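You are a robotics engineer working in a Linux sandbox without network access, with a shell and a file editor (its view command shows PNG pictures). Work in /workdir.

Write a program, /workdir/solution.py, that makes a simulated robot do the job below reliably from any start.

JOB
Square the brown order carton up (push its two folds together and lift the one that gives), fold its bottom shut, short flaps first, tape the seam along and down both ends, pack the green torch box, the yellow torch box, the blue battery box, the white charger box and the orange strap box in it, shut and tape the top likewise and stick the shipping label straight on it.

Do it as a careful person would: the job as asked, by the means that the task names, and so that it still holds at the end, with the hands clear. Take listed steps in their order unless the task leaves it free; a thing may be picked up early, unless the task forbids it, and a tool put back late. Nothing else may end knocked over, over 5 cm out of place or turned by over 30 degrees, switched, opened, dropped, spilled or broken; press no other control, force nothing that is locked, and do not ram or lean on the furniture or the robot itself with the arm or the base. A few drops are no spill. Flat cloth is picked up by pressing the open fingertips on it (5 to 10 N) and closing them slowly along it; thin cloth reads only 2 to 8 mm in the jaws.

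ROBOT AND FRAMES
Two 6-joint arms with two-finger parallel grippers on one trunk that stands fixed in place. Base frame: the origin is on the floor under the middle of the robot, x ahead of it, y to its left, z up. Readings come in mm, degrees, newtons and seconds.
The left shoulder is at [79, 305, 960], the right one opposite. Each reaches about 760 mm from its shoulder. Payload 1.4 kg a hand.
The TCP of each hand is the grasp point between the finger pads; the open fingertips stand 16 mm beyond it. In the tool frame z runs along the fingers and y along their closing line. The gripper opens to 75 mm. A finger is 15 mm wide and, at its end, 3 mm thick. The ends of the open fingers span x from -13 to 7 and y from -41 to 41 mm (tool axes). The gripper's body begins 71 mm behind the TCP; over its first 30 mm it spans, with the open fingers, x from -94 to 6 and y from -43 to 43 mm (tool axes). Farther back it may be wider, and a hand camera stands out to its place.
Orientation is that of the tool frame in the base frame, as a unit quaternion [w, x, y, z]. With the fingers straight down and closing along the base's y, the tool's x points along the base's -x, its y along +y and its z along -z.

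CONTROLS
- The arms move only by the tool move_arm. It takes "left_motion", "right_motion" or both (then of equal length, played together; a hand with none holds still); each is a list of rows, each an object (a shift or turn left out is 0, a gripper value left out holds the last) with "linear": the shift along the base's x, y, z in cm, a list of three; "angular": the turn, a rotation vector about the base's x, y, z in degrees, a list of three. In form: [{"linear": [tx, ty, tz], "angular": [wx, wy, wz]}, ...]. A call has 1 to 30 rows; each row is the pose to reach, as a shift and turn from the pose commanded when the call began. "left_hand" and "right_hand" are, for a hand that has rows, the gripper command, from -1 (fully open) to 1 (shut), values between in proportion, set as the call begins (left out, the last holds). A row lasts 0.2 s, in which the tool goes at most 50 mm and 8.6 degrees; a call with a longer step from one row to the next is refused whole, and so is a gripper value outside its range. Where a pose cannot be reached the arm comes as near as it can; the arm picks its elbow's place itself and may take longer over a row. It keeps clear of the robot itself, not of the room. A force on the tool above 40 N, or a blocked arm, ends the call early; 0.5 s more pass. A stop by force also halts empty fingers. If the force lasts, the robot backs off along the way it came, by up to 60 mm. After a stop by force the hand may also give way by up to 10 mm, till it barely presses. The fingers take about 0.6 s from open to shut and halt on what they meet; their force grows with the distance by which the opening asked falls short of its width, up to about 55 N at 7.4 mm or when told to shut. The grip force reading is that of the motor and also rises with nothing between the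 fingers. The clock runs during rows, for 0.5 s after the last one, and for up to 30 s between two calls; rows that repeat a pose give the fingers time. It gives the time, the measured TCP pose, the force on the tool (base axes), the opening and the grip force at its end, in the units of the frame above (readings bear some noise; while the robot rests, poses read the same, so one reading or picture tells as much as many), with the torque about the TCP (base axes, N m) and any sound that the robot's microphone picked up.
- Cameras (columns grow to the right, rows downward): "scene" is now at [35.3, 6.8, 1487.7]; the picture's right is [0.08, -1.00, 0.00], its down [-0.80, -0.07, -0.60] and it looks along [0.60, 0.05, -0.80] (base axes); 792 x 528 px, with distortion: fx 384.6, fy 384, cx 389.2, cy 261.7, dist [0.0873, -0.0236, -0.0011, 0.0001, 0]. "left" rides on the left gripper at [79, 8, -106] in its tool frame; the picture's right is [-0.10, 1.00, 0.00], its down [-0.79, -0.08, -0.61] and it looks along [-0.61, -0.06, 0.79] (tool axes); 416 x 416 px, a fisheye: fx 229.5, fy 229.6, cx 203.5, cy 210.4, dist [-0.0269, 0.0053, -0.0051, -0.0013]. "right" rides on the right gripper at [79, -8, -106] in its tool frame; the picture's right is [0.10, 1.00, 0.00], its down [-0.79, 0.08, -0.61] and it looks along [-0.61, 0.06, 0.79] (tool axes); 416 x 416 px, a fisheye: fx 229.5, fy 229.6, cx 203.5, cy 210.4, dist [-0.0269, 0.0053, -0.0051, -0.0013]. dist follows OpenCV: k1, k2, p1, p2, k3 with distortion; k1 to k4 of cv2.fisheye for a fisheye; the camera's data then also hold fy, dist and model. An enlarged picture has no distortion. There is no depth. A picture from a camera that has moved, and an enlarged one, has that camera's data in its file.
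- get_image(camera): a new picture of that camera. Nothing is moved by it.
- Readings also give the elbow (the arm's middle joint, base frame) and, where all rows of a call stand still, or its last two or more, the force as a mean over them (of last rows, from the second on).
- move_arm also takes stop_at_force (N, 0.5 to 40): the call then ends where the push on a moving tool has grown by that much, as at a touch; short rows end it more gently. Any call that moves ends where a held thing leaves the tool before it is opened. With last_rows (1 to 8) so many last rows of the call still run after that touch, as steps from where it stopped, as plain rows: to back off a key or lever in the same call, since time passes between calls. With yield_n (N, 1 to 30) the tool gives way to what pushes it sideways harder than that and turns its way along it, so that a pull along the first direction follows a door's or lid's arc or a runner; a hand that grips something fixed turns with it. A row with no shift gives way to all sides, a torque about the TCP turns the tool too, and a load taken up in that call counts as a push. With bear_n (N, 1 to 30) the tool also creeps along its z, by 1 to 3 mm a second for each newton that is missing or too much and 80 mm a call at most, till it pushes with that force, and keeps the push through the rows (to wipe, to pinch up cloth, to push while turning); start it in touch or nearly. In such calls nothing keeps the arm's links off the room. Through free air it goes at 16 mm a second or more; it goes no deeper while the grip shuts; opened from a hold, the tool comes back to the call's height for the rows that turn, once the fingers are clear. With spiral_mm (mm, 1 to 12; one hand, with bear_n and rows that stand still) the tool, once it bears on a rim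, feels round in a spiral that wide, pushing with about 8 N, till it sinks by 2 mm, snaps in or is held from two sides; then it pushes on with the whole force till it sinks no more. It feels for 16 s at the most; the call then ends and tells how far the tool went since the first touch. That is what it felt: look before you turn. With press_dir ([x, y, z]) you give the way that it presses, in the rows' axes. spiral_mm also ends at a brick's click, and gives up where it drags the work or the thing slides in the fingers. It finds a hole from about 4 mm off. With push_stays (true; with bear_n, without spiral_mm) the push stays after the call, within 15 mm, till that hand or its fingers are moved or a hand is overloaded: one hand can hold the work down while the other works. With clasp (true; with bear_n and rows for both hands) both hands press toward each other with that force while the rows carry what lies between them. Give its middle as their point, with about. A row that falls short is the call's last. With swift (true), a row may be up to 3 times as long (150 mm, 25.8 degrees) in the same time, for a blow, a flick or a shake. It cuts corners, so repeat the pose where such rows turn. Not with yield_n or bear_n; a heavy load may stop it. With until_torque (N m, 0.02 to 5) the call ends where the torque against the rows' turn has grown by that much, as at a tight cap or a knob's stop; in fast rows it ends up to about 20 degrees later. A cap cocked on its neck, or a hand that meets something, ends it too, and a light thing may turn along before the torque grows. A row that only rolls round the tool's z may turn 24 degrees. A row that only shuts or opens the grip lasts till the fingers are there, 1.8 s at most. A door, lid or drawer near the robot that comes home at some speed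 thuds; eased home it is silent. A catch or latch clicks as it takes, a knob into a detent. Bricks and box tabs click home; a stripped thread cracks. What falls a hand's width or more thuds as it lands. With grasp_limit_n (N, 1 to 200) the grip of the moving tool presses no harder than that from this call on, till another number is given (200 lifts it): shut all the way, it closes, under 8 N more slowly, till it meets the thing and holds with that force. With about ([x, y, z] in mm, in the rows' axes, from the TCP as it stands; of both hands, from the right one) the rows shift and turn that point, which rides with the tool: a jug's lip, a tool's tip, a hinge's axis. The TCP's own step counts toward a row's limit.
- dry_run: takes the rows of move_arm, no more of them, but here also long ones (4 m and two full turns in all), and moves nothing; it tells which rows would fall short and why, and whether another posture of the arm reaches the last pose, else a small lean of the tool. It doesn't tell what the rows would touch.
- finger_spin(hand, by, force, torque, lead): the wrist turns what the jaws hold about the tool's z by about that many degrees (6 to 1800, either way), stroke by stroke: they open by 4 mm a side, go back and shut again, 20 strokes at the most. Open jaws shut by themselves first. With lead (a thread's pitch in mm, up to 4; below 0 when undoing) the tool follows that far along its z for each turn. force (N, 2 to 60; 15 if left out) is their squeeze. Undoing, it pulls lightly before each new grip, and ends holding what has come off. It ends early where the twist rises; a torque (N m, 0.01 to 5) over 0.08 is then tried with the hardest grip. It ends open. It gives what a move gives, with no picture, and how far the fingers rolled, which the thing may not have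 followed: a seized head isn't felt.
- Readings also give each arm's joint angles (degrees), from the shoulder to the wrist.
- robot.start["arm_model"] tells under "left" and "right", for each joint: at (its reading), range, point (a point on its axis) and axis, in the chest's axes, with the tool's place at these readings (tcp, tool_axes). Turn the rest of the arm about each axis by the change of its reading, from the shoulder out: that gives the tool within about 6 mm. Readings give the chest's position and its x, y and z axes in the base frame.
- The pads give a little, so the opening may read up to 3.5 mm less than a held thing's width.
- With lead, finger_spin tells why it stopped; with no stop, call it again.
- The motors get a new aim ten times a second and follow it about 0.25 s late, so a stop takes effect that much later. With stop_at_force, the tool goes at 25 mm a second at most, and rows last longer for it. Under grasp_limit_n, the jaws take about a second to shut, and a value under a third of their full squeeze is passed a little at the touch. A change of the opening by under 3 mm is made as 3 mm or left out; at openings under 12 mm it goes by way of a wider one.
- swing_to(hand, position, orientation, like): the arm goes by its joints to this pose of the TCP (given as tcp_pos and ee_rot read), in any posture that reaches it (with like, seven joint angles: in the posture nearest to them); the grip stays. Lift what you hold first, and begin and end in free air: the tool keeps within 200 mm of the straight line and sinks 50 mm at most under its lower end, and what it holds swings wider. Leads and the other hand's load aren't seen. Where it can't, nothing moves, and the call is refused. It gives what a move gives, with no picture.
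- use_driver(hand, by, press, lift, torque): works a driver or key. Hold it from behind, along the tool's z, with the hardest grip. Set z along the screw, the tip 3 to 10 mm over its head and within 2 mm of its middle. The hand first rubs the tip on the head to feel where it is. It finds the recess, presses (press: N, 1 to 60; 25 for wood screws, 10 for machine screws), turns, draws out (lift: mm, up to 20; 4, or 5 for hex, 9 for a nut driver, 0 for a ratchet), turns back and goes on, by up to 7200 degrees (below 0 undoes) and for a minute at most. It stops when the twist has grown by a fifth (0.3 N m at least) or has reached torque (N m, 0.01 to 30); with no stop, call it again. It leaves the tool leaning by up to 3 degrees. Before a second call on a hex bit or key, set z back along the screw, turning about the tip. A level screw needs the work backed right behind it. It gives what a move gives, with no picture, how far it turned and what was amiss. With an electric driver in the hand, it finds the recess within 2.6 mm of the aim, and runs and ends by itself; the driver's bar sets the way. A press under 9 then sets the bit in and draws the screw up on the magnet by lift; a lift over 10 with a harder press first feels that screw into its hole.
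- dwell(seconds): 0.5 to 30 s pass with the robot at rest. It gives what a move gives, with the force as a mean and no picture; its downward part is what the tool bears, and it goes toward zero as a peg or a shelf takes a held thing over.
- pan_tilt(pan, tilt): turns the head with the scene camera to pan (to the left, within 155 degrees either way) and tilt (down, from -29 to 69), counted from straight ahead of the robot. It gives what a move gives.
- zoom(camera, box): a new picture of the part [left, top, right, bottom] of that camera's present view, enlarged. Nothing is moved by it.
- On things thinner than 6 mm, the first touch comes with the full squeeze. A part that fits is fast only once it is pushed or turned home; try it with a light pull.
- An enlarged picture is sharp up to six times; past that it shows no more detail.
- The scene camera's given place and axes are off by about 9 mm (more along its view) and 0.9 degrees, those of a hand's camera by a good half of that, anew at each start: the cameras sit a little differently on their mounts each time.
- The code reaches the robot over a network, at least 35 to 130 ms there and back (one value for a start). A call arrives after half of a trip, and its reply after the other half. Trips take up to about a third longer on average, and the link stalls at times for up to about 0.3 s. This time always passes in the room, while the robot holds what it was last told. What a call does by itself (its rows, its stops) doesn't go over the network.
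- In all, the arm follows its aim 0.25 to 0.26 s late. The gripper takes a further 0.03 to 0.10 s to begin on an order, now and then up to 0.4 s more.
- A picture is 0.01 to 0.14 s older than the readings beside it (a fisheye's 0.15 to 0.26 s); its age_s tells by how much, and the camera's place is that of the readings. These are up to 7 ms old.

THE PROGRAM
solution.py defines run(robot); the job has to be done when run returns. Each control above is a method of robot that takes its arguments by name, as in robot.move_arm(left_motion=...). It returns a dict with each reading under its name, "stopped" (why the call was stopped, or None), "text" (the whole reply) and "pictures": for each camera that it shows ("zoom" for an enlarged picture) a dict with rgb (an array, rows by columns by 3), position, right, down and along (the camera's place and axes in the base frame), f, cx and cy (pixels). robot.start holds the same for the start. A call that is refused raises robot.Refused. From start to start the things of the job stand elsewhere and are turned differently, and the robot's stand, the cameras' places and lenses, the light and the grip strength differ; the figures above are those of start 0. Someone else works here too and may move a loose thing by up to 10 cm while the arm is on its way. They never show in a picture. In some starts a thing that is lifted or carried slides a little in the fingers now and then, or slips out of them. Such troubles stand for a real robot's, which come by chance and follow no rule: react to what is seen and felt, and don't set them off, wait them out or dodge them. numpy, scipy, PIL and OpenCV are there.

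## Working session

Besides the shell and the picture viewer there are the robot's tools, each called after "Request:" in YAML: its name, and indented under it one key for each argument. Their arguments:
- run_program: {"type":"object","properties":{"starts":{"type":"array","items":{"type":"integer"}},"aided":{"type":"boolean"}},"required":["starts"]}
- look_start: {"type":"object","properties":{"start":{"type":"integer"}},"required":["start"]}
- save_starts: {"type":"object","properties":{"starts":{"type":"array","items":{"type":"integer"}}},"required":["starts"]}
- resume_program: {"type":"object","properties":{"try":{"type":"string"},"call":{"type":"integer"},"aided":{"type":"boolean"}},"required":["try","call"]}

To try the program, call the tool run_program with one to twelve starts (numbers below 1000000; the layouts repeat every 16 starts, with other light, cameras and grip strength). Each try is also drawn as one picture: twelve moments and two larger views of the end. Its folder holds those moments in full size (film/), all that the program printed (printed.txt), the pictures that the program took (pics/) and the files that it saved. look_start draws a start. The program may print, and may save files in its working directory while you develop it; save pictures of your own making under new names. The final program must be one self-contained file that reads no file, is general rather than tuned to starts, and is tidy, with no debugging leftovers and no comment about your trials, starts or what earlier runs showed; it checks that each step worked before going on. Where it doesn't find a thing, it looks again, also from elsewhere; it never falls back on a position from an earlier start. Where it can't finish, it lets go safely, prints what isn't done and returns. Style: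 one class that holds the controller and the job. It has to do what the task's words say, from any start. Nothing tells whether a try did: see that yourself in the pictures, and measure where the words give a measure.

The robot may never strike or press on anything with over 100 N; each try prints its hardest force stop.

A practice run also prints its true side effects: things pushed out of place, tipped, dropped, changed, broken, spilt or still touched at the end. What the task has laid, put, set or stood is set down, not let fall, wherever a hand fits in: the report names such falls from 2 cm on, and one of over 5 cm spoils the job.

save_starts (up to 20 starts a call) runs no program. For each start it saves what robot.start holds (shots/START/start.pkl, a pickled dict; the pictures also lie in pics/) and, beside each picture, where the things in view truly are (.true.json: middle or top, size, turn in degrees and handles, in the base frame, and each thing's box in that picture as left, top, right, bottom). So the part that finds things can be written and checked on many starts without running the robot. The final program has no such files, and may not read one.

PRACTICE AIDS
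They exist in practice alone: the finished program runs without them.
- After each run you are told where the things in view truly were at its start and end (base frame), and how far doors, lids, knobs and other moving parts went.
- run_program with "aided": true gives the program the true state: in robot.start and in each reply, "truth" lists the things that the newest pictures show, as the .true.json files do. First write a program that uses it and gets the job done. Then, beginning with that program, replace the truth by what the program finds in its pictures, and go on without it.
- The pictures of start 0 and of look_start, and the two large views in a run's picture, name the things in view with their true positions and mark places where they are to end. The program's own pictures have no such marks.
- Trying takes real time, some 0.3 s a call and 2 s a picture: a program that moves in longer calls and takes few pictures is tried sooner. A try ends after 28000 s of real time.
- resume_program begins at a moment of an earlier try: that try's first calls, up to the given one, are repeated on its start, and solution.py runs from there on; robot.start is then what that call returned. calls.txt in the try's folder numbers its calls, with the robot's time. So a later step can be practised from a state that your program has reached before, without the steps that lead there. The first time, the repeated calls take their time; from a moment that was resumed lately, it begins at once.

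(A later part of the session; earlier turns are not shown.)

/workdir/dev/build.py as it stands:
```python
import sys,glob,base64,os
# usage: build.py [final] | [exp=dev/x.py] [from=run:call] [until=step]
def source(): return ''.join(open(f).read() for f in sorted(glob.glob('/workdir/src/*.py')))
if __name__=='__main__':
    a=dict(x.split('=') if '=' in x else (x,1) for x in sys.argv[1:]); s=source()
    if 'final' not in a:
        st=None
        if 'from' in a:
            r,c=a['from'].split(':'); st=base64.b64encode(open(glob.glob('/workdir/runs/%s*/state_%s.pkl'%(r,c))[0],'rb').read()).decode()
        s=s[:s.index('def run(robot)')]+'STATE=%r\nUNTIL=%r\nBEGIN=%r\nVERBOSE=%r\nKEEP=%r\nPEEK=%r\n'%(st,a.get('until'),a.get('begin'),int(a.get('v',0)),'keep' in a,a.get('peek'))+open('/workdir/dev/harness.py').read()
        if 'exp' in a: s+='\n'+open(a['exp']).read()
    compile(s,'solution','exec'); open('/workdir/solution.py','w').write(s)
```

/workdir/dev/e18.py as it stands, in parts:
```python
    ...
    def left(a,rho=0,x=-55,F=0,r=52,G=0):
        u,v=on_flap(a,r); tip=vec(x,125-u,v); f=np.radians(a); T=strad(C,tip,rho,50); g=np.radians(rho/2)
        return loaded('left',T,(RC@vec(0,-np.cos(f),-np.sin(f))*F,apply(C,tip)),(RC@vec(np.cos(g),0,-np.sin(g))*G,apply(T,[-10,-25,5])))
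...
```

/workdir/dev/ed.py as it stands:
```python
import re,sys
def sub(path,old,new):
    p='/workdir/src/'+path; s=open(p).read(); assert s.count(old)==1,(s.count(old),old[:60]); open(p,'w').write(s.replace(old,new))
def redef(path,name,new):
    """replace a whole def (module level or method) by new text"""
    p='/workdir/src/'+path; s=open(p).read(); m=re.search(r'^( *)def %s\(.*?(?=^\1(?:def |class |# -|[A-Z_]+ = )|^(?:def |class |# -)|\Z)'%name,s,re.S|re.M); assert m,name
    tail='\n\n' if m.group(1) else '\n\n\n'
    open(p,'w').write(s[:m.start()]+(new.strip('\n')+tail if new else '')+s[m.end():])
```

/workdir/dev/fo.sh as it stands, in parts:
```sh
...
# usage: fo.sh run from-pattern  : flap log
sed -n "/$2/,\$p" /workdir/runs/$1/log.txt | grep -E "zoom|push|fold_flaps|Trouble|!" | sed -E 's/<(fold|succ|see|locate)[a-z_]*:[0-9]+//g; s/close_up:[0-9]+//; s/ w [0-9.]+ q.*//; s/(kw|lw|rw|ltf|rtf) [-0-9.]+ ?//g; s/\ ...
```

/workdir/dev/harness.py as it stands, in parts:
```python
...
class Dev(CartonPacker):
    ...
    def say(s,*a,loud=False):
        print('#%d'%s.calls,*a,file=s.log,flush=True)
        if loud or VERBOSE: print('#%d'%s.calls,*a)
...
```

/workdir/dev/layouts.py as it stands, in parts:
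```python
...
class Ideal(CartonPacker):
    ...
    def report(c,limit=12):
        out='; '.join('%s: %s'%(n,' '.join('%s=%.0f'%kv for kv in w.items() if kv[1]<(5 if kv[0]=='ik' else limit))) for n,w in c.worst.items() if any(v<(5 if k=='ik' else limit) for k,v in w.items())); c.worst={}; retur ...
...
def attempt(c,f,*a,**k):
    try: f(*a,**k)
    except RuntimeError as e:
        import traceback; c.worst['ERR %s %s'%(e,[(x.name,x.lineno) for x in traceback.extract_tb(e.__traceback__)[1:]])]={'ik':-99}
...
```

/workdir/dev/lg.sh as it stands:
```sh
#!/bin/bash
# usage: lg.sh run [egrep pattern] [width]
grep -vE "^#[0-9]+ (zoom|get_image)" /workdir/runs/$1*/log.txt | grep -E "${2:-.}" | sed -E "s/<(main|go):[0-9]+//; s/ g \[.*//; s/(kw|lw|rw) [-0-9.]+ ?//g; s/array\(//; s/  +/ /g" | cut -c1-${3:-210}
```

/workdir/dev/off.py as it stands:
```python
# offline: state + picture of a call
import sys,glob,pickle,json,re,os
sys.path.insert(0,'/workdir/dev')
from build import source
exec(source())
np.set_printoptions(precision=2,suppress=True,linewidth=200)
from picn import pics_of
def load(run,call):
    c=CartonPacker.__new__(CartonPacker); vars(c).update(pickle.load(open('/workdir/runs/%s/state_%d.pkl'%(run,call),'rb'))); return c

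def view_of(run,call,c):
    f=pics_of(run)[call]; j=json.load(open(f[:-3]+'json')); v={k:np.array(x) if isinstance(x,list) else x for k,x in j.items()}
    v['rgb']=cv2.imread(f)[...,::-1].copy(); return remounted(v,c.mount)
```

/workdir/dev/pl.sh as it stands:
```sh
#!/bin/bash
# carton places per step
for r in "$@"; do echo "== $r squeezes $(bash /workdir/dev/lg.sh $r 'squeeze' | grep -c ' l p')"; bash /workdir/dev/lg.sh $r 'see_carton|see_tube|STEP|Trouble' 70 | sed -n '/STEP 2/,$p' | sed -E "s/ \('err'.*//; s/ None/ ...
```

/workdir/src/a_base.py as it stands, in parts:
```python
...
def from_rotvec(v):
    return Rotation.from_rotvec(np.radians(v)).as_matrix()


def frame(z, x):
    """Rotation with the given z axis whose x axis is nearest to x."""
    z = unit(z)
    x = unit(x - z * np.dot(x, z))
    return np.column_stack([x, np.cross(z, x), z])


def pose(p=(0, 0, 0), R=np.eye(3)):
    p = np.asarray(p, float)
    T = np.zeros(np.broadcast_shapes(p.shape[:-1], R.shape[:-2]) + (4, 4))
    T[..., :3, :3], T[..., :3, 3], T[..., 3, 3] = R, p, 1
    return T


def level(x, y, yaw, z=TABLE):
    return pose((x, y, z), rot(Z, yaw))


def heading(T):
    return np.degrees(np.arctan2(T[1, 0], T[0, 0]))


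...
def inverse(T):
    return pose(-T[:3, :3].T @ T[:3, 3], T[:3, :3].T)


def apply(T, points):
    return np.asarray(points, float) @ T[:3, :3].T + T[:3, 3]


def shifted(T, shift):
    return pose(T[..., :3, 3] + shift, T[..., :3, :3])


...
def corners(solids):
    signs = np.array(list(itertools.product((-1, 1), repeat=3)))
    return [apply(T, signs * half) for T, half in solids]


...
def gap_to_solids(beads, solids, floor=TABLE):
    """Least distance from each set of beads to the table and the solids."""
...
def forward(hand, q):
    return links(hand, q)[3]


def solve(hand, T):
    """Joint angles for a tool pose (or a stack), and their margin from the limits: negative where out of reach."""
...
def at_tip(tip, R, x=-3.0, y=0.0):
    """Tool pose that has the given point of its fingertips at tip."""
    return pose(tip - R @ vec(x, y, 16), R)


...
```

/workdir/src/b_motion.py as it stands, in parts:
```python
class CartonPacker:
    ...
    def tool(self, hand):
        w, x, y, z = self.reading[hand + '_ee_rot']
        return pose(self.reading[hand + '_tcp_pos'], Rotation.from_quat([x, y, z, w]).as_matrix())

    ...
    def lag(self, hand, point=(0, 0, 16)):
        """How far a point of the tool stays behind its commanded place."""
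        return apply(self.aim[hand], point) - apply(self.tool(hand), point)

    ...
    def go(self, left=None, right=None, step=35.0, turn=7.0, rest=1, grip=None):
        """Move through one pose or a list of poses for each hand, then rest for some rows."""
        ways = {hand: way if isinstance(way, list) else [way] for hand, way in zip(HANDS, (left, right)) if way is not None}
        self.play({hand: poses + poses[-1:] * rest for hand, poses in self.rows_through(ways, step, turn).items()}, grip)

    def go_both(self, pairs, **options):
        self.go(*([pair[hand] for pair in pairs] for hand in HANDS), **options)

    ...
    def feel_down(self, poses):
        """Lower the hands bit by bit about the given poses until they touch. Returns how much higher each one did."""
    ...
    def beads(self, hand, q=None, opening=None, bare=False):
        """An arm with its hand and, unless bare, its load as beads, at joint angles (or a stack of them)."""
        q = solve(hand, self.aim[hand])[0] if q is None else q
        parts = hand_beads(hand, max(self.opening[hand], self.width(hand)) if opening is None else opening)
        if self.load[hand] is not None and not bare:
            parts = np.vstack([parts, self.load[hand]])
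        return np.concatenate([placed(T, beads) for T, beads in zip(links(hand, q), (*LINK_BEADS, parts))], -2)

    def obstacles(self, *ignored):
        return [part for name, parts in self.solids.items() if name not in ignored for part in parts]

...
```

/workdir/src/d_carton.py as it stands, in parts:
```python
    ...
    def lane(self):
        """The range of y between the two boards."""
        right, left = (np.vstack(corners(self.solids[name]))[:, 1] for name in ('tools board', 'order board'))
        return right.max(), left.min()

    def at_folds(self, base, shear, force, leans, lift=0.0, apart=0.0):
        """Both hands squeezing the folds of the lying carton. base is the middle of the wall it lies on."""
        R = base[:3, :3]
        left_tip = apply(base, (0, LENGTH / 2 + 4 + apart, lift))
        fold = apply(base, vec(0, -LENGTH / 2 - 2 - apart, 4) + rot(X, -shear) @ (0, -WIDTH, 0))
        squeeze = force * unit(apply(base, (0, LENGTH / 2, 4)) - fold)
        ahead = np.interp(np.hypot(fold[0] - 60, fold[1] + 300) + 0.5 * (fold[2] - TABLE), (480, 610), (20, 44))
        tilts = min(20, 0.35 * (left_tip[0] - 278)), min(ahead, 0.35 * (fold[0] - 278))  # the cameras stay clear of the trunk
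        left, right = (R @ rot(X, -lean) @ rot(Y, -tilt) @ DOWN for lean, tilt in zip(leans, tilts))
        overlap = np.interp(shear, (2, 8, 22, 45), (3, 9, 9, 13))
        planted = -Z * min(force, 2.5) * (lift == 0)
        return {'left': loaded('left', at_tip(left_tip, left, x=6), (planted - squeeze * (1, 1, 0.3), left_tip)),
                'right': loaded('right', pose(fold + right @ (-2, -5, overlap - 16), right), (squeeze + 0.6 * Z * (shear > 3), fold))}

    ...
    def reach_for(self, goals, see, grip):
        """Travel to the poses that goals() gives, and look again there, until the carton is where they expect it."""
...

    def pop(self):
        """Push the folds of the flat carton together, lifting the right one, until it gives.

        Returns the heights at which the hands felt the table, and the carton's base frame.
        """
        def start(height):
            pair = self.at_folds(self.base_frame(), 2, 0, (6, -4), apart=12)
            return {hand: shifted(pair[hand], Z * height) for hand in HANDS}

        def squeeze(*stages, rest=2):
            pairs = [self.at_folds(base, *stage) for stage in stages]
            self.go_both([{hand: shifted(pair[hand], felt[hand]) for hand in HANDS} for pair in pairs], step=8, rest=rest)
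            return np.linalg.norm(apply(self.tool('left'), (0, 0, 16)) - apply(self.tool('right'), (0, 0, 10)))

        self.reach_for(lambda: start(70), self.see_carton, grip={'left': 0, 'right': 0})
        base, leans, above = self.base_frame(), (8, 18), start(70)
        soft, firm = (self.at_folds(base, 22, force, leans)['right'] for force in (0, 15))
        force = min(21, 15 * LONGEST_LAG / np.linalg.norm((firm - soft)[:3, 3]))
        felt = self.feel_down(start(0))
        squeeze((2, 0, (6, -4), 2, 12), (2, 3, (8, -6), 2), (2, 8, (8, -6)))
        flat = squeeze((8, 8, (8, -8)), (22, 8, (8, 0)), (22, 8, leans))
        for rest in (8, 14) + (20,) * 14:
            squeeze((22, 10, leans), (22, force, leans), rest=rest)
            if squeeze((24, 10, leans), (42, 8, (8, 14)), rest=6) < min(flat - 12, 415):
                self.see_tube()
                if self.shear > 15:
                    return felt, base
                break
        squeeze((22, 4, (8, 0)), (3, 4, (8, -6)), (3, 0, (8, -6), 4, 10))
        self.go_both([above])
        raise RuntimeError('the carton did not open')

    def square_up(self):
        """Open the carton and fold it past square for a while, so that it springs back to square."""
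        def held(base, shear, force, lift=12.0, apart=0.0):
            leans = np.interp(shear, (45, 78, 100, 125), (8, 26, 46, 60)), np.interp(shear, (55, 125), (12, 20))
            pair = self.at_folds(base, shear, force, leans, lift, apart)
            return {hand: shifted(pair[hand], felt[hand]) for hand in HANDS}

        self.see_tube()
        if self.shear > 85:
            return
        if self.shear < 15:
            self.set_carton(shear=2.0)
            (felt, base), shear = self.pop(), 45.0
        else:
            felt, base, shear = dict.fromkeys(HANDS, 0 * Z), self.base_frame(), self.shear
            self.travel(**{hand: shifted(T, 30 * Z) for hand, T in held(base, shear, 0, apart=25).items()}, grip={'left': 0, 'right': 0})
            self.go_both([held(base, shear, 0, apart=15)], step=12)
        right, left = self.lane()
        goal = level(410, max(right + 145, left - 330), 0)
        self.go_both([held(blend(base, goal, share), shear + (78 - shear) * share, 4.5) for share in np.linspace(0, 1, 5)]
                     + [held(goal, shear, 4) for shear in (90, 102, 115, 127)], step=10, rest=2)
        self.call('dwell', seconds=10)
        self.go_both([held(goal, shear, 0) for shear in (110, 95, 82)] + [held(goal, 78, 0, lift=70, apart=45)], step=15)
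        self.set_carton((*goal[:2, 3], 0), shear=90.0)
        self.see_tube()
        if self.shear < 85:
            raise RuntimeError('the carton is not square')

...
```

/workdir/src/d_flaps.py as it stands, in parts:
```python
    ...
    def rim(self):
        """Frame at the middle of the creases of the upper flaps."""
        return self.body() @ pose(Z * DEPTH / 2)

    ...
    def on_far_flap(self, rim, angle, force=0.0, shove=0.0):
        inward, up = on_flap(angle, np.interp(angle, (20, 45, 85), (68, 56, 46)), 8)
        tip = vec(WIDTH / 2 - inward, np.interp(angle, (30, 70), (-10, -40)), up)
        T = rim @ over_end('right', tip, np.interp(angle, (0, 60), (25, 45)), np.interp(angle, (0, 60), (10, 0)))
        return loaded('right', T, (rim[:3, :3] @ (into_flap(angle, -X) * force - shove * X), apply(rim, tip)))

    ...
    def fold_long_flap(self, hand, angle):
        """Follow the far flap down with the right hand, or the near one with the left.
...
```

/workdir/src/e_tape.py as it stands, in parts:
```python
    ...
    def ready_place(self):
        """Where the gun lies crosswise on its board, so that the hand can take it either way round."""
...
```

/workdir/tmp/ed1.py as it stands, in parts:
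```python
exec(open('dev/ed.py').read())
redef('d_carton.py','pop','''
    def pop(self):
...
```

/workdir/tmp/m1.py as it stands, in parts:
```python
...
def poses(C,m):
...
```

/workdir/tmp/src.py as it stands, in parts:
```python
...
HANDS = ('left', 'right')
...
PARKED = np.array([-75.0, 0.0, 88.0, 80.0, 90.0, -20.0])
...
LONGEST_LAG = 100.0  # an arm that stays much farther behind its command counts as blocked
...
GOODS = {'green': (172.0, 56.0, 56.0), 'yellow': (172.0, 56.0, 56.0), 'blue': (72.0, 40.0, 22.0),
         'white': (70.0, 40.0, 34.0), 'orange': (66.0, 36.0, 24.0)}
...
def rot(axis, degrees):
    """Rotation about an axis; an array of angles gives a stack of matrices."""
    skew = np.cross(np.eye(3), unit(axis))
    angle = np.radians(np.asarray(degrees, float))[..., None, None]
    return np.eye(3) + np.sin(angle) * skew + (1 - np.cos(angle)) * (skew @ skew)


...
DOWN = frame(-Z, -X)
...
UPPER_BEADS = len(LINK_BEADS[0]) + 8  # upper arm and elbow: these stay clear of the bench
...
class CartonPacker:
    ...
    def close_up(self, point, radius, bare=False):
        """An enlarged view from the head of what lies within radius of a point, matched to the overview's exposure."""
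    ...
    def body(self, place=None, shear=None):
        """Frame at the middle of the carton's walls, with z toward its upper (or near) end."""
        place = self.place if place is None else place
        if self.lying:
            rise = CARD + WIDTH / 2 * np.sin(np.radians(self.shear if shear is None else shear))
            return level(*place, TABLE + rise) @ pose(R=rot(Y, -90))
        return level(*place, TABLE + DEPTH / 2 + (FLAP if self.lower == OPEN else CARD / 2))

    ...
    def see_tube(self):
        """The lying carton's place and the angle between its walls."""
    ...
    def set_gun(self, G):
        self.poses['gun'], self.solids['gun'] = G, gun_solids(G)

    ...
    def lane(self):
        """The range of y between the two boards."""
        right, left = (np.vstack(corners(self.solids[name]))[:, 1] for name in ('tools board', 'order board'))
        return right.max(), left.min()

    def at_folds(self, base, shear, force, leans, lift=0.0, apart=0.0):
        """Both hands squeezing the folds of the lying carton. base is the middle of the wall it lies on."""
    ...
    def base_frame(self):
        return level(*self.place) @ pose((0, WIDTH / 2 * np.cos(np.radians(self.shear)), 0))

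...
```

View /workdir/tmp/s.png

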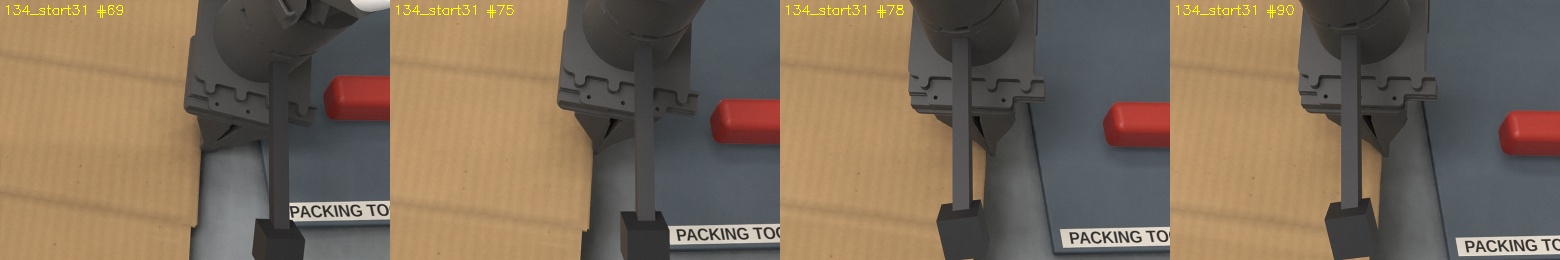

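```bash
cd /workdir && cat > tmp/p2.py <<'E'
exec(open('dev/layouts.py').read())
def force(c,base,leans=(8,18)):
    soft, firm = (c.at_folds(base, 22, f, leans)['right'] for f in (0, 15)); return 15*100/np.linalg.norm((firm-soft)[:3,3])
for s in range(16):
    c=Ideal(s); c.set_gun(c.ready_place()); b=c.base_frame(); r,l=c.lane()
    print(s,b[:2,3].round(),'lane %.0f %.0f'%(r,l),'F %.1f'%force(c,b),'fold y %.0f'%apply(b,(0,-305,0))[1], 'gun y %.0f'%np.vstack(corners(c.solids['gun']))[:,1].max())
c=Ideal(0)
for x in (330,360,390,420,450,480,520):
    print(x,[ '%.1f'%force(c,level(x,y,0),le) for le in ((8,18),(8,8)) for y in (60,100,140,180,220)])
E
python3 tmp/p2.py; bash dev/pl.sh 120_start18 120_start20 120_start26 120_start30 125_start18 125_start20 125_start24 127_start16 127_start20 127_start24 | grep ==
```

```text
== 120_start18 squeezes 14
== 120_start20 squeezes 7
== 120_start26 squeezes 5
== 120_start30 squeezes 5
== 125_start18 squeezes 10
== 125_start20 squeezes 12
== 125_start24 squeezes 26
== 127_start16 squeezes 8
== 127_start20 squeezes 12
== 127_start24 squeezes 30Traceback (most recent call last):
  File "/workdir/tmp/p2.py", line 5, in <module>
    c=Ideal(s); c.set_gun(c.ready_place()); b=c.base_frame(); r,l=c.lane()
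  File "<string>", line 12, in __init__
NameError: name 'Fake' is not defined. Did you mean: 'False'?
```

```bash
cd /workdir && grep -l "Fake" dev/*.py tmp/*.py | head -20; cat >> dev/off.py <<'E'
import time
class Fake:
    """ideal arms: they reach every row"""
    class Refused(Exception): pass
    def __init__(s):
        s.T={h:forward(h,PARKED) for h in HANDS}; s.w={h:0. for h in HANDS}; s.hook=None; s.clock=0.; s.start=s.reply()
    def reply(s):
        r=dict(stopped=None,text='',clock=s.clock)
        for h in HANDS:
            x,y,z,w=Rotation.from_matrix(s.T[h][:3,:3]).as_quat(); r.update({h+'_tcp_pos':s.T[h][:3,3].copy(),h+'_ee_rot':[w,x,y,z],h+'_grip_width':s.w[h],h+'_joint angles':[0]*7,h+'_ft_force':[0,0,0]})
        return r
    def move_arm(s,**k):
        A=dict(s.T); hands=[h for h in HANDS if h+'_motion' in k]
        for h in hands:
            if h+'_hand' in k: s.w[h]=(1-k[h+'_hand'])*37.5
        for i in range(len(k[hands[0]+'_motion'])):
            for h in hands:
                row=k[h+'_motion'][i]; s.T[h]=pose(A[h][:3,3]+10*np.array(row['linear']),from_rotvec(row['angular'])@A[h][:3,:3])
            s.clock+=.2
            if s.hook: s.hook(hands)
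        s.clock+=.5; return s.reply()
    def __getattr__(s,n): return lambda **k:s.reply()
E
cat >> dev/layouts.py <<'E'
Ideal.fold_far_flap=lambda c:(c.go(right=[shifted(c.tool('right'),8*Z),*[shifted(c.on_far_flap(c.rim(),-20),c.rim()[:3,:3]@s) for s in ((-96,-165,0),(0,-110,0),(0,0,0))]]),c.fold_long_flap('right',0))
E
python3 tmp/p2.py
```

```text
dev/layouts.py
tmp/cards.py
tmp/t1.py
tmp/t2.py
0 [515. 127.] lane -208 302 F 15.4 fold y -173 gun y -251
1 [390. 179.] lane -147 326 F 16.6 fold y -124 gun y -207
2 [449. 233.] lane -97 383 F 15.0 fold y -67 gun y -146
3 [529. 130.] lane -205 300 F 15.5 fold y -175 gun y -243
4 [508.  77.] lane -249 232 F 16.6 fold y -227 gun y -297
5 [439. 130.] lane -205 328 F 16.3 fold y -158 gun y -243
6 [402.  84.] lane -251 236 F 18.8 fold y -213 gun y -293
7 [435. 132.] lane -196 302 F 17.2 fold y -169 gun y -242
8 [418. 232.] lane -158 395 F 14.5 fold y -72 gun y -199
9 [398. 126.] lane -196 268 F 17.5 fold y -179 gun y -264
10 [502. 228.] lane -115 381 F 14.2 fold y -70 gun y -160
11 [515. 173.] lane -153 325 F 15.1 fold y -132 gun y -201
12 [413.  76.] lane -251 265 F 16.3 fold y -223 gun y -292
13 [493. 126.] lane -211 318 F 16.0 fold y -178 gun y -250
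14 [378. 103.] lane -249 250 F 18.0 fold y -202 gun y -295
15 [336. 176.] lane -159 335 F 14.8 fold y -126 gun y -212
330 ['19.6', '17.6', '16.2', '15.3', '14.6', '21.7', '19.2', '17.2', '15.9', '14.9']
360 ['19.6', '17.8', '16.5', '15.5', '14.8', '21.3', '19.2', '17.5', '16.1', '15.2']
390 ['19.4', '17.9', '16.6', '15.7', '15.0', '20.8', '19.1', '17.6', '16.3', '15.4']
420 ['19.0', '17.7', '16.6', '15.8', '15.1', '20.1', '18.8', '17.5', '16.4', '15.5']
450 ['18.5', '17.4', '16.5', '15.7', '15.1', '19.3', '18.3', '17.2', '16.3', '15.4']
480 ['17.8', '17.0', '16.2', '15.4', '14.8', '18.4', '17.6', '16.8', '15.9', '15.1']
520 ['16.8', '16.2', '15.5', '14.9', '14.4', '17.2', '16.6', '16.0', '15.3', '14.6']
```

```bash
cd /workdir && grep -E "STEP|Trouble|see_tube" runs/127_start24/log.txt | head -12 | cut -c1-150; awk '/STEP 2/{f=1} f' runs/127_start24/log.txt | grep -B14 -m1 "not square" | sed -E 's/<[a-z_]*:[0-9]+//g; s/\.0\b//g; s/[][(),'"'"']//g; s/  +/ /g; s/(kw|rw|ltf|rtf|lbf|rbf|kbf|ktf|fbf|ftf) [-0-9.]+ ?//g' | cut -c1-130
```

```text
#0 STEP 0 find the things t=0
#35 STEP 1 lay the tape gun ready t=18
#49 STEP 2 square the carton up t=61
#50 zoom close_up:857<see_tube:965 (([419.0, 232.0, 742.0], -95.0, 0), '')
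#50 see_tube [412.9 141.2  -5.1] 2.0 None
#91 zoom close_up:857<see_tube:965 (([420.0, 229.0, 742.0], -95.0, 0), 'kbf 0 ktf 0 kw 147 lbf 0 ltf 0 lw 33 rbf -0 rw 33')
#91 see_tube [414.7 152.2  -5.4] 35.2 ('err', array([ 1.2, -1.8,  2.9]), -0.6, 33.0)
#96 zoom close_up:857<see_tube:965 (([415.0, 34.0, 742.0], -88.0, 0), 'kbf 0 ktf 0 kw 110.4 lbf 0 ltf 0 lw 69.6 rbf -0')
#96 see_tube [417.6  -0.2   2.3] 69.6 None
#96 Trouble ('the carton is not square') square_up:1165
#101 STEP 2 square the carton up t=266
#102 zoom close_up:857<see_tube:965 (([415.0, 34.0, 742.0], -88.0, 0), '')
#88 squeeze:1118 l p 428.9 355.9 755.2 lag -18.8 -38.3 -4. F -0.9 6.7 0.7 w 0 q -13 35 114 15 76 -15
#88 squeeze:1118 r p 394. -50.4 862. lag 13. 70.3 4.9 F -0.8 -9.8 1.2 w 0 q 43 41 77 60 117 45
#89 squeeze:1118 l p 427.6 353.2 755. lag -34.8 -70.6 0.6 F 0.1 13.8 2.7 w 0 q -13 35 114 15 75 -15
#89 squeeze:1118 r p 397. -54.8 815.6 lag 19.5 91. 12.9 F -1.1 -10.8 1.8 w 0 q 42 43 84 50 116 44
#90 squeeze:1118 l p 429. 355.9 755.1 lag -18.9 -38.3 -3.9 F 0.9 6.8 2.5 w 0 q -13 35 114 15 76 -15
#90 squeeze:1118 r p 398.9 -36.2 862.8 lag 7.7 55.3 4.2 F -0.2 -7.2 1.2 w 0 q 44 41 76 58 116 45
#91 zoom close_up:857 420 229 742 -95 0 lw 33 
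#91 see_tube 414.7 152.2 -5.4 35.2 err array 1.2 -1.8 2.9 -0.6 33
#93 square_up:1158 l p 406. 205.2 757.5 lag 0.1 -3.3 8. F 0.7 0.7 -2.5 w 0 q -9 46 125 -13 31 15
#93 square_up:1158 r p 413.2 61. 905.2 lag -7.4 1.1 -24.8 F -3.6 -5.7 5.2 w 0 q 55 50 54 62 129 45
#95 square_up:1161 l p 409.2 245.6 822.8 lag 1.1 2.3 0.9 F -0.3 -0.7 -1. w 0 q -4 21 122 17 64 6
#95 square_up:1161 r p 424.2 -148.3 933.1 lag -13.4 1.4 -10.6 F 0.8 -1. 2. w 0 q 30 23 89 54 115 25
#96 zoom close_up:857 415 34 742 -88 0 lw 69.6 
#96 see_tube 417.6 -0.2 2.3 69.6 None
#96 Trouble the carton is not square square_up:1165
```

```bash
cd /workdir && sed -n '/#51 /,/#63 /p' runs/127_start24/log.txt | cut -c1-120 | head -8; cat > dev/e85.py <<'E'
LL,RL=26,10
def main(self):
    def look(tag):
        self.close_up(self.body()[:3,3],330); t=self.truth
        g=lambda n:(t[n]['centre'][2],t[n].get('now')) if n in t and t[n]['call']>=self.calls-1 else None
        self.say(tag,'R',apply(self.tool('right'),(0,0,16)),'lag',self.lag('right'),'L',apply(self.tool('left'),(0,0,16)),self.lag('left'),g('carton back wall'),t['carton']['tilt'],loud=True)
    def start(height):
        pair = self.at_folds(self.base_frame(), 2, 0, (LL, -4), apart=12)
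        return {hand: shifted(pair[hand], Z * height) for hand in HANDS}
    def squeeze(*stages, rest=2):
        pairs=[self.at_folds(base,*stage) for stage in stages]; self.go_both([{hand: shifted(pair[hand], felt[hand]) for hand in HANDS} for pair in pairs], step=8, rest=rest); look(stages[-1][:2])
    base, leans = self.base_frame(), (LL, RL)
    self.go_both([start(70)])
    felt = self.feel_down(start(0)); felt['right']=felt['right']-2*Z
    squeeze((2, 0, (LL, -4), 2, 12), (2, 3, (LL, -6), 2), (2, 8, (LL, -6)))
    squeeze((8, 8, (LL, -8)), (22, 8, (LL, 0)), (22, 8, leans))
    for k in range(4):
        squeeze((22,10,leans),(22,14.5,leans),rest=8)
        if self.truth['carton back wall']['now']<165: break
        squeeze((24,10,leans),(42,8,(LL,4)),rest=6)
        if self.truth['carton back wall']['now']<165: break
E
python3 dev/build.py exp=dev/e85.py from=127_start24:53
```

```text
#51 travel:807<reach_for:1101 l p [435.8 374.2 829.4] lag [-2.  -1.3 -2.4] F [ 0.2 -0.3  0.7] w 0.0 q [-14  25 109  28  
#52 travel:807<reach_for:1101 r p [389.  -92.5 834.6] lag [ 0.3 -0.  -1.8] F [-0.1 -0.5  0.5] w 0.0 q [ 32  24 110  28  
#53 zoom close_up:857<locate:910 (([419.0, 232.0, 742.0], -95.0, 0), 'kbf 0 kw 178 fbf 0 ftf 0 lbf 0 ltf 0 lw 2')
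#53 see_carton [412.6 139.7  -5.2] 2.0 None
#54 feel_down:729<pop:1125 l p [434.4 373.4 766.8] lag [-0.9 -2.  -0.8] F [-0.2  0.6  0.5] w 0.0 q [-14  33 114  15  78 
#54 feel_down:729<pop:1125 r p [389.9 -92.7 774.5] lag [-1.  -1.4 -2.7] F [ 0.2  0.9 -0.3] w 0.0 q [ 32  32 114  16  99 
#55 feel_down:734<pop:1125 l p [434.2 372.5 763.6] lag [-0.7 -1.1 -0.6] F [-0.5  0.4  1.2] w 0.0 q [-14  34 114  15  78 
#55 feel_down:734<pop:1125 r p [390.  -93.3 770.7] lag [-1.1 -0.7 -1.9] F [-1.7 -0.1  0. ] w 0.0 q [ 32  32 114  15  99 
```

Request:
resume_program:
  try: "127_start24"
  call: 53
  aided: true

```text
start 24: the program ran to its end; ended at 95 s after 16 calls; force stops 0; side effects: od carton is still touched; od carton back is still touched; picture: runs/135_start24/film.png
truly, at the start (base frame, mm): green torch box middle [645.0, 503.0, 776.0], turned -95.0 degrees; brown order carton inside top [377.0, 236.0, 833.0], turned -95.0 degrees; yellow torch box middle [555.0, 511.0, 776.0], turned -95.0 degrees; blue battery box middle [480.0, 570.0, 759.0], turned -95.0 degrees; white charger box middle [471.0, 467.0, 765.0], turned -95.0 degrees; orange strap box middle [405.0, 525.0, 760.0], turned -95.0 degrees; shipping label middle [470.0, -363.0, 823.0], turned -90.0 degrees; brown order carton back bottom flap middle [310.0, 61.0, 752.0], turned to 0.0 degrees (shut 90.0, open 0.0); brown order carton left bottom flap middle [333.0, 275.0, 749.0], turned to 0.0 degrees (shut 90.0, open 0.0); brown order carton back wall middle [404.0, 53.0, 752.0], turned to 178.0 degrees (shut 90.0, open 0.0); brown order carton left wall middle [422.0, 267.0, 749.0], turned to 2.0 degrees (shut 90.0, open 0.0); brown order carton front bottom flap middle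 [326.0, 240.0, 742.0], turned to 0.0 degrees (shut 90.0, open 0.0); brown order carton left top flap middle [512.0, 259.0, 749.0], turned to 0.0 degrees (shut 90.0, open 0.0); brown order carton back top flap middle [497.0, 45.0, 752.0], turned to 0.0 degrees (shut 90.0, open 0.0); red tape gun middle [403.0, -208.0, 777.0], turned 0.0 degrees; order board middle [525.0, 514.0, 744.0], turned -95.0 degrees
truly, at the end (base frame, mm): brown order carton middle [419.0, 229.0, 742.0], turned -95.0 degrees; green torch box middle [645.0, 503.0, 776.0], turned -95.0 degrees; brown order carton inside top [377.0, 233.0, 833.0], turned -95.0 degrees; yellow torch box middle [555.0, 511.0, 776.0], turned -95.0 degrees; blue battery box middle [480.0, 570.0, 759.0], turned -95.0 degrees; white charger box middle [471.0, 467.0, 765.0], turned -95.0 degrees; orange strap box middle [405.0, 525.0, 760.0], turned -95.0 degrees; shipping label middle [470.0, -363.0, 823.0], turned -90.0 degrees; brown order carton left wall middle [422.0, 269.0, 772.0], turned to 17.4 degrees (shut 90.0, open 0.0); brown order carton back wall middle [405.0, 58.0, 799.0], turned to 162.6 degrees (shut 90.0, open 0.0); brown order carton left top flap middle [511.0, 262.0, 772.0], turned to 0.0 degrees (shut 90.0, open 0.0); brown order carton left bottom flap middle [332.0, 276.0, 772.0], turned to 0.0 degrees (shut 90.0, open 0.0); brown order carton right bottom flap middle [312.0, 26.0, 769.0], turned to -0.0 degrees (shut 90.0, open 0.0); brown order carton back top flap middle [498.0, 51.0, 799.0], turned to 0.0 degrees (shut 90.0, open 0.0); brown order carton back bottom flap middle [311.0, 66.0, 799.0], turned to 0.0 degrees (shut 90.0, open 0.0); brown order carton front top flap middle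 [512.0, 222.0, 742.0], turned to 0.0 degrees (shut 90.0, open 0.0)
truly, parts that move: brown order carton back bottom flap turns from 90 (shut) to 0 (open) degrees: 0 at the start, 0 to 0 on the way, 0 at the end; brown order carton left bottom flap turns from 90 (shut) to 0 (open) degrees: 0 at the start, 0 to 0 on the way, 0 at the end; brown order carton back wall turns from 90 (shut) to 0 (open) degrees: 178 at the start, 162.6 to 178 on the way, 162.6 at the end; brown order carton left wall turns from 90 (shut) to 0 (open) degrees: 2 at the start, 2 to 17.4 on the way, 17.4 at the end; brown order carton front bottom flap turns from 90 (shut) to 0 (open) degrees: 0 at the start, 0 to 0 on the way, 0 at the end; brown order carton left top flap turns from 90 (shut) to 0 (open) degrees: 0 at the start, 0 to 0 on the way, 0 at the end; brown order carton back top flap turns from 90 (shut) to 0 (open) degrees: 0 at the start, 0 to 0 on the way, 0 at the end; brown order carton front top flap turns from 90 (shut) to 0 (open) degrees: 0 at the start, 0 to 0 on the way, 0 at the end
#63 (2, 8) R [402.  -69.4 748.5] lag [10.7 41.8 16.1] L [433.4 350.7 741.9] [-21.  -34.2   1. ] (752.0, 178.0) 0
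#65 (22, 8) R [401.7 -66.5 800. ] lag [11.8 52.3  8.4] L [433.4 351.  741.9] [-20.1 -34.2   1.8] (786.0, 178.0) 7
#67 (22, 14.5) R [403.5 -60.6 799.1] lag [18.1 91.8 22.6] L [433.4 348.8 742.2] [-36.5 -64.1  12.6] (799.0, 162.6) 0
#67 END step 2 t=92 cpu=1
```

```bash
cd /workdir && python3 - <<'E'
exec(open('dev/ed.py').read())
redef('d_carton.py','pop','''    def pop(self):
        """Push the folds of the flat carton together, lifting the right one, until it gives.

        It gives most readily with the left fold pushed low down and the right one high up, so both hands lean to the left.
        Returns the heights at which the hands felt the table, and the carton's base frame.
        """
        def start(height):
            pair = self.at_folds(self.base_frame(), 2, 0, (26, -4), apart=12)
            return {hand: shifted(pair[hand], Z * height) for hand in HANDS}

        def squeeze(*stages, rest=2):
            pairs = [self.at_folds(base, shear, force, (26, lean), *more) for shear, force, lean, *more in stages]
            self.go_both([{hand: shifted(pair[hand], felt[hand]) for hand in HANDS} for pair in pairs], step=8, rest=rest)
            return np.linalg.norm(apply(self.tool('left'), (0, 0, 16)) - apply(self.tool('right'), (0, 0, 10)))

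        self.reach_for(lambda: start(70), self.see_carton, grip={'left': 0, 'right': 0})
        base, above = self.base_frame(), start(70)
        soft, firm = (self.at_folds(base, 22, force, (26, 10))['right'] for force in (0, 15))
        force = min(21, 15 * LONGEST_LAG / np.linalg.norm((firm - soft)[:3, 3]))
        felt = self.feel_down(start(0))
        felt['right'][2] -= 2
        squeeze((2, 0, -4, 2, 12), (2, 3, -6, 2), (2, 8, -6))
        flat = squeeze((8, 8, -8), (22, 8, 0), (22, 8, 10))
        for rest in (8, 14) + (20,) * 14:
            squeeze((22, 10, 10), (22, force, 10), rest=rest)
            if squeeze((24, 9, 10), (42, 7, 4), rest=6) < min(flat - 12, 415):
                self.see_tube()
                if self.shear > 15:
                    return felt, base
                break
        squeeze((22, 4, 0), (3, 4, -6), (3, 0, -6, 4, 10))
        self.go_both([above])
        raise RuntimeError('the carton did not open')
''')
sub('d_carton.py',"leans = np.interp(shear, (45, 78, 100, 125), (8, 26, 46, 60)), np.interp(shear, (55, 125), (12, 20))","leans = np.interp(shear, (70, 100, 125), (26, 46, 60)), np.interp(shear, (55, 125), (4, 20))")
sub('d_carton.py',"np.interp(shear, (2, 8, 22, 45), (3, 9, 9, 13))","np.interp(shear, (2, 8, 22, 45, 78, 90, 127), (3, 9, 9, 13, 15, 30, 26))")
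sub('d_carton.py',"(felt, base), shear = self.pop(), 45.0","(felt, base), shear = self.pop(), 42.0")
E
cat > tmp/p3.py <<'E'
exec(open('dev/layouts.py').read())
def one(s):
    c=Ideal(s); c.set_gun(c.ready_place()); n=[0]
    def tube():
        n[0]+=1
        if n[0]>1: c.shear=40. if n[0]==2 else 90.
    c.see_tube=tube; c.skip=('order board','tools board')
    _a=c.at_folds; c.at_folds=lambda b,sh,f,*a,**k:_a(b,sh,f*(f in(0,15))+0.001,*a,**k) if PHYS else _a(b,sh,f,*a,**k)
    c.feel_down=lambda p:(c.go(**p),{h:0*Z for h in HANDS})[1]
    attempt(c,c.square_up); return '%d %s'%(s,c.report(14))
from multiprocessing import Pool
for PHYS in (1,0):
    for o in Pool(2).imap(one,range(16)): print(o,flush=True)
E
python3 tmp/p3.py 2>&1 | cut -c1-220
```

```text
0 <lambda>:9: yellow=9; pop:1137: yellow=10
1 
2 <lambda>:9: green=-15 yellow=-2; pop:1137: green=-15 yellow=-2; pop:1138: green=-11 yellow=-2; pop:1140: green=-11 yellow=-2; pop:1141: green=-11 yellow=-2; square_up:1169: green=-5 yellow=4
3 <lambda>:9: green=10 yellow=-1; pop:1137: green=12 yellow=-0; pop:1138: yellow=8; pop:1140: yellow=8; pop:1141: yellow=8; square_up:1169: yellow=11
4 
5 
6 <lambda>:9: yellow=7; pop:1137: yellow=9; pop:1138: yellow=13; pop:1140: yellow=13; pop:1141: yellow=13
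7 
8 
9 <lambda>:9: yellow=11; pop:1137: yellow=13
10 <lambda>:9: gun=13 yellow=8; pop:1137: gun=12 yellow=10
11 
12 
13 
14 <lambda>:9: white=-5; pop:1137: white=-3; pop:1138: white=-3; pop:1140: white=-3; pop:1141: white=-3; square_up:1169: white=2
15 <lambda>:9: trunk=7; pop:1137: trunk=7; pop:1138: trunk=8
0 <lambda>:9: yellow=9; pop:1137: yellow=10; pop:1146: yellow=13; ERR the carton did not open [('square_up', 1162), ('pop', 1148)]: ik=-99
1 ERR the carton did not open [('square_up', 1162), ('pop', 1148)]: ik=-99
2 <lambda>:9: green=-15 yellow=-2; pop:1137: green=-15 yellow=-1; pop:1138: green=-6 yellow=2; pop:1140: green=-8 yellow=2; pop:1141: green=-9 yellow=1; pop:1146: green=-16 yellow=-1; pop:1147: green=3 yellow=12; ERR the
3 <lambda>:9: green=10 yellow=-1; pop:1137: green=12 yellow=-0; pop:1146: yellow=3; ERR the carton did not open [('square_up', 1162), ('pop', 1148)]: ik=-99
4 ERR the carton did not open [('square_up', 1162), ('pop', 1148)]: ik=-99
5 ERR the carton did not open [('square_up', 1162), ('pop', 1148)]: ik=-99
6 <lambda>:9: yellow=7; pop:1137: yellow=9; pop:1146: yellow=12; ERR the carton did not open [('square_up', 1162), ('pop', 1148)]: ik=-99
7 ERR the carton did not open [('square_up', 1162), ('pop', 1148)]: ik=-99
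8 ERR the carton did not open [('square_up', 1162), ('pop', 1148)]: ik=-99
9 <lambda>:9: yellow=11; pop:1137: yellow=13; ERR the carton did not open [('square_up', 1162), ('pop', 1148)]: ik=-99
10 <lambda>:9: gun=13 yellow=8; pop:1137: gun=12 yellow=10; pop:1146: gun=13 yellow=13; ERR the carton did not open [('square_up', 1162), ('pop', 1148)]: ik=-99
11 ERR the carton did not open [('square_up', 1162), ('pop', 1148)]: ik=-99
12 ERR the carton did not open [('square_up', 1162), ('pop', 1148)]: ik=-99
13 ERR the carton did not open [('square_up', 1162), ('pop', 1148)]: ik=-99
14 <lambda>:9: white=-5; pop:1137: white=-3; pop:1146: white=-2; pop:1147: white=8; ERR the carton did not open [('square_up', 1162), ('pop', 1148)]: ik=-99
15 <lambda>:9: trunk=7; pop:1137: trunk=7; pop:1146: trunk=7; ERR the carton did not open [('square_up', 1162), ('pop', 1148)]: ik=-99
```

```bash
cd /workdir && cat > tmp/p4.py <<'E'
exec(open('dev/layouts.py').read())
for s in (0,2,3,6,10,14):
    c=Ideal(s); b=c.base_frame(); obs=c.obstacles('carton','order board','tools board'); o=[]
    for lean,tilt,slew,dx in ((26,20,0,0),(26,20,0,-30),(22,20,0,0),(22,20,0,-30),(26,35,0,0),(26,35,0,-25),(26,20,25,0),(26,20,-25,0),(26,35,-25,0),(26,35,25,0),(26,45,0,0)):
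        R=b[:3,:3]@rot(X,-lean)@rot(Y,-tilt)@rot(Z,slew)@DOWN
        T=np.array([at_tip(apply(b,(dx,129+a,2)),R,x=6) for a in (12,0)]); q,m=solve('left',T)
        B=c.beads('left',q,0)[:,UPPER_BEADS:]; o.append('%.0f/%.0f'%(gap_to_solids(B,obs,floor=0).min(),m.min()))
    print(s,' '.join('%7s'%x for x in o))
E
python3 tmp/p4.py
```

```text
0   10/51   12/58   16/54   19/61   10/57    8/57  -12/49   20/57    3/58   -5/56    3/57
2  -15/59  -15/51  -10/58  -10/50  -15/41  -15/35  -20/58   -9/57   -7/38  -23/41  -20/30
3   -0/61    7/61    7/66   13/65    4/63   13/57  -13/61   12/62   16/63  -10/61   12/53
6    9/33   18/25   16/34   25/27   21/18   11/12  -11/31   29/33   37/18   -0/16   28/10
10   10/61   19/60   17/65   26/61   22/51   31/44  -11/60   31/62   44/49   -1/51   29/40
14   -3/40   11/32   -1/40   12/32    2/23   19/17  -10/39    3/39   11/22    1/23    8/14
```

```bash
cd /workdir && cat > tmp/p4.py <<'E'
exec(open('dev/layouts.py').read())
for s in (0,2,3,14):
    c=Ideal(s); b=c.base_frame(); obs=c.obstacles('carton','order board','tools board'); o=[]
    print(s,{k:apply(inverse(b),c.poses[k][:3,3])[:2].round() for k in GOODS},heading(c.poses['green'])-heading(b))
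    for lean in (26,22,18,8):
      o=[]
      for tilt,dx in itertools.product((5,20,35),(-30,0,30)):
        R=b[:3,:3]@rot(X,-lean)@rot(Y,-tilt)@DOWN
        T=np.array([at_tip(apply(b,(dx,129+a,2)),R,x=6) for a in (8,0)]); q,m=solve('left',T)
        B=c.beads('left',q,0)[:,UPPER_BEADS:]; o.append('%.0f/%.0f'%(gap_to_solids(B,obs,floor=0).min(),m.min()))
      print(' ',lean,' '.join('%7s'%x for x in o))
E
python3 tmp/p4.py
```

```text
0 {'green': array([ 88., 352.]), 'yellow': array([  5., 320.]), 'blue': array([-89., 339.]), 'white': array([-52., 242.]), 'orange': array([-136.,  265.])} -69.0
  26   15/24    10/4  16/-16   14/59   13/52   11/32    9/57   11/57   11/58
  22   21/28    17/8  23/-13   20/62   19/55   18/35   14/61   17/62   17/62
  18   27/31   23/10  30/-10   26/63   26/58   25/37   19/62   22/66   24/66
  8   44/36   41/16   47/-5   39/66   43/61   42/42   33/60   36/69   40/71
2 {'green': array([-21., 268.]), 'yellow': array([ 70., 268.]), 'blue': array([150., 216.]), 'white': array([149., 321.]), 'orange': array([219., 269.])} 90.0
  26  -12/53  -12/49  -12/44  -12/51  -12/59   -9/60  -11/34  -14/41  -14/48
  22   -7/55   -6/51   -6/46   -7/50   -7/58   -5/64   -7/33  -10/40  -10/48
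  18   -2/56   -2/52   -2/47   -2/49   -2/57    1/66   -2/32   -6/39   -6/47
  8    7/58    9/54    7/49    8/48    8/56   11/65    7/31    3/38    3/46
3 {'green': array([112., 281.]), 'yellow': array([ 25., 303.]), 'blue': array([-40., 373.]), 'white': array([-65., 272.]), 'orange': array([-120.,  339.])} -104.0
  26   -2/41   -6/24    -6/3    9/61    3/61   -2/52   15/56    8/63    1/63
  22    5/42    0/25    -2/4   15/66   10/66    4/53   23/56   14/64    8/68
  18   12/42    6/26     3/5   22/70   17/66   11/53   30/56   21/64   14/72
  8   29/42   21/27    17/6   40/70   34/65   28/54   48/56   37/65   30/73
14 {'green': array([206., 248.]), 'yellow': array([116., 250.]), 'blue': array([ 37., 304.]), 'white': array([ 35., 200.]), 'orange': array([-34., 255.])} -91.0
  26   -6/50   -9/59  -13/61   11/32   -3/40   -9/48   14/16    5/23   -8/31
  22   -3/50   -6/58  -10/61   12/32   -1/40   -6/48   15/16    7/23   -5/31
  18   -0/50   -2/59   -7/60   14/33    2/40   -3/48   15/17    9/24   -2/31
  8    8/51    6/59   -1/59   19/34   10/41    6/49   15/18   14/25    5/32
```

```bash
cd /workdir && python3 - <<'E'
exec(open('dev/ed.py').read())
redef('d_carton.py','pop','''    def pop(self):
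        """Push the folds of the flat carton together, lifting the right one, until it gives.

        It gives most readily with the left fold pushed low down and the right one high up, so both hands lean to the left,
        for which the carton is first taken a little away from the boxes.
        Returns the heights at which the hands felt the table, and the carton's base frame.
        """
        def start(height):
            pair = self.at_folds(self.base_frame(), 2, 0, (6, -4), apart=12)
            return {hand: shifted(pair[hand], Z * height) for hand in HANDS}

        def squeeze(base, *stages, rest=2):
            pairs = [self.at_folds(base, *stage) for stage in stages]
            self.go_both([{hand: shifted(pair[hand], felt[hand]) for hand in HANDS} for pair in pairs], step=8, rest=rest)
            return np.linalg.norm(apply(self.tool('left'), (0, 0, 16)) - apply(self.tool('right'), (0, 0, 10)))

        self.reach_for(lambda: start(70), self.see_carton, grip={'left': 0, 'right': 0})
        base, above, leans = self.base_frame(), start(70), (26, 10)
        aside = shifted(base, -25 * Y)
        soft, firm = (self.at_folds(aside, 22, force, leans)['right'] for force in (0, 15))
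        force = min(21, 15 * LONGEST_LAG / np.linalg.norm((firm - soft)[:3, 3]))
        felt = self.feel_down(start(0))
        felt['right'][2] -= 2
        squeeze(base, (2, 0, (6, -4), 2, 12), (2, 3, (8, -6), 2), (2, 8, (8, -6), 0.5))
        squeeze(base, (8, 8, (8, -8), 0.5), (22, 7, (8, 0), 0.5), rest=0)
        flat = squeeze(aside, (22, 7, (16, 5), 0.5), (22, 7, leans, 0.5), (22, 8, leans))
        for rest in (8, 14) + (20,) * 14:
            squeeze(aside, (22, 10, leans), (22, force, leans), rest=rest)
            if squeeze(aside, (24, 9, leans), (42, 7, (26, 4)), rest=6) < min(flat - 12, 415):
                self.see_tube()
                if self.shear > 15:
                    return felt, aside
                break
        squeeze(base, (22, 5, (8, 0), 0.5), (3, 4, (8, -6), 0.5), (3, 0, (8, -6), 4, 10))
        self.go_both([above])
        raise RuntimeError('the carton did not open')
''')
E
sed -i 's/for PHYS in (1,0)/for PHYS in (1,)/' tmp/p3.py; python3 tmp/p3.py 2>&1 | cut -c1-220; python3 dev/build.py until=6
```

```text
0 
1 
2 <lambda>:9: green=7; pop:1139: green=9; pop:1140: green=10; pop:1141: green=-4 yellow=7; pop:1143: green=-4 yellow=7; pop:1144: green=-4 yellow=7; square_up:1172: green=0 yellow=12
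3 
4 
5 
6 
7 
8 
9 
10 <lambda>:9: gun=13; pop:1139: gun=12
11 
12 
13 
14 <lambda>:9: white=7; pop:1139: white=9
15 <lambda>:9: trunk=7; pop:1139: trunk=7; pop:1140: trunk=8
```

```bash
cd /workdir && sed -i 's/aside = shifted(base, -25 \* Y)/aside = shifted(base, -40 * Y)/' src/d_carton.py; python3 tmp/p3.py 2>&1 | cut -c1-220 | grep -vE '^[0-9]+ $'; python3 dev/build.py until=6
```

```text
2 <lambda>:9: green=7; pop:1139: green=9; pop:1140: green=10; pop:1141: green=8 yellow=14; pop:1143: green=8 yellow=14; pop:1144: green=8 yellow=14; square_up:1172: green=11
10 <lambda>:9: gun=13; pop:1139: gun=12
14 <lambda>:9: white=7; pop:1139: white=9
15 <lambda>:9: trunk=7; pop:1139: trunk=7; pop:1140: trunk=8
```

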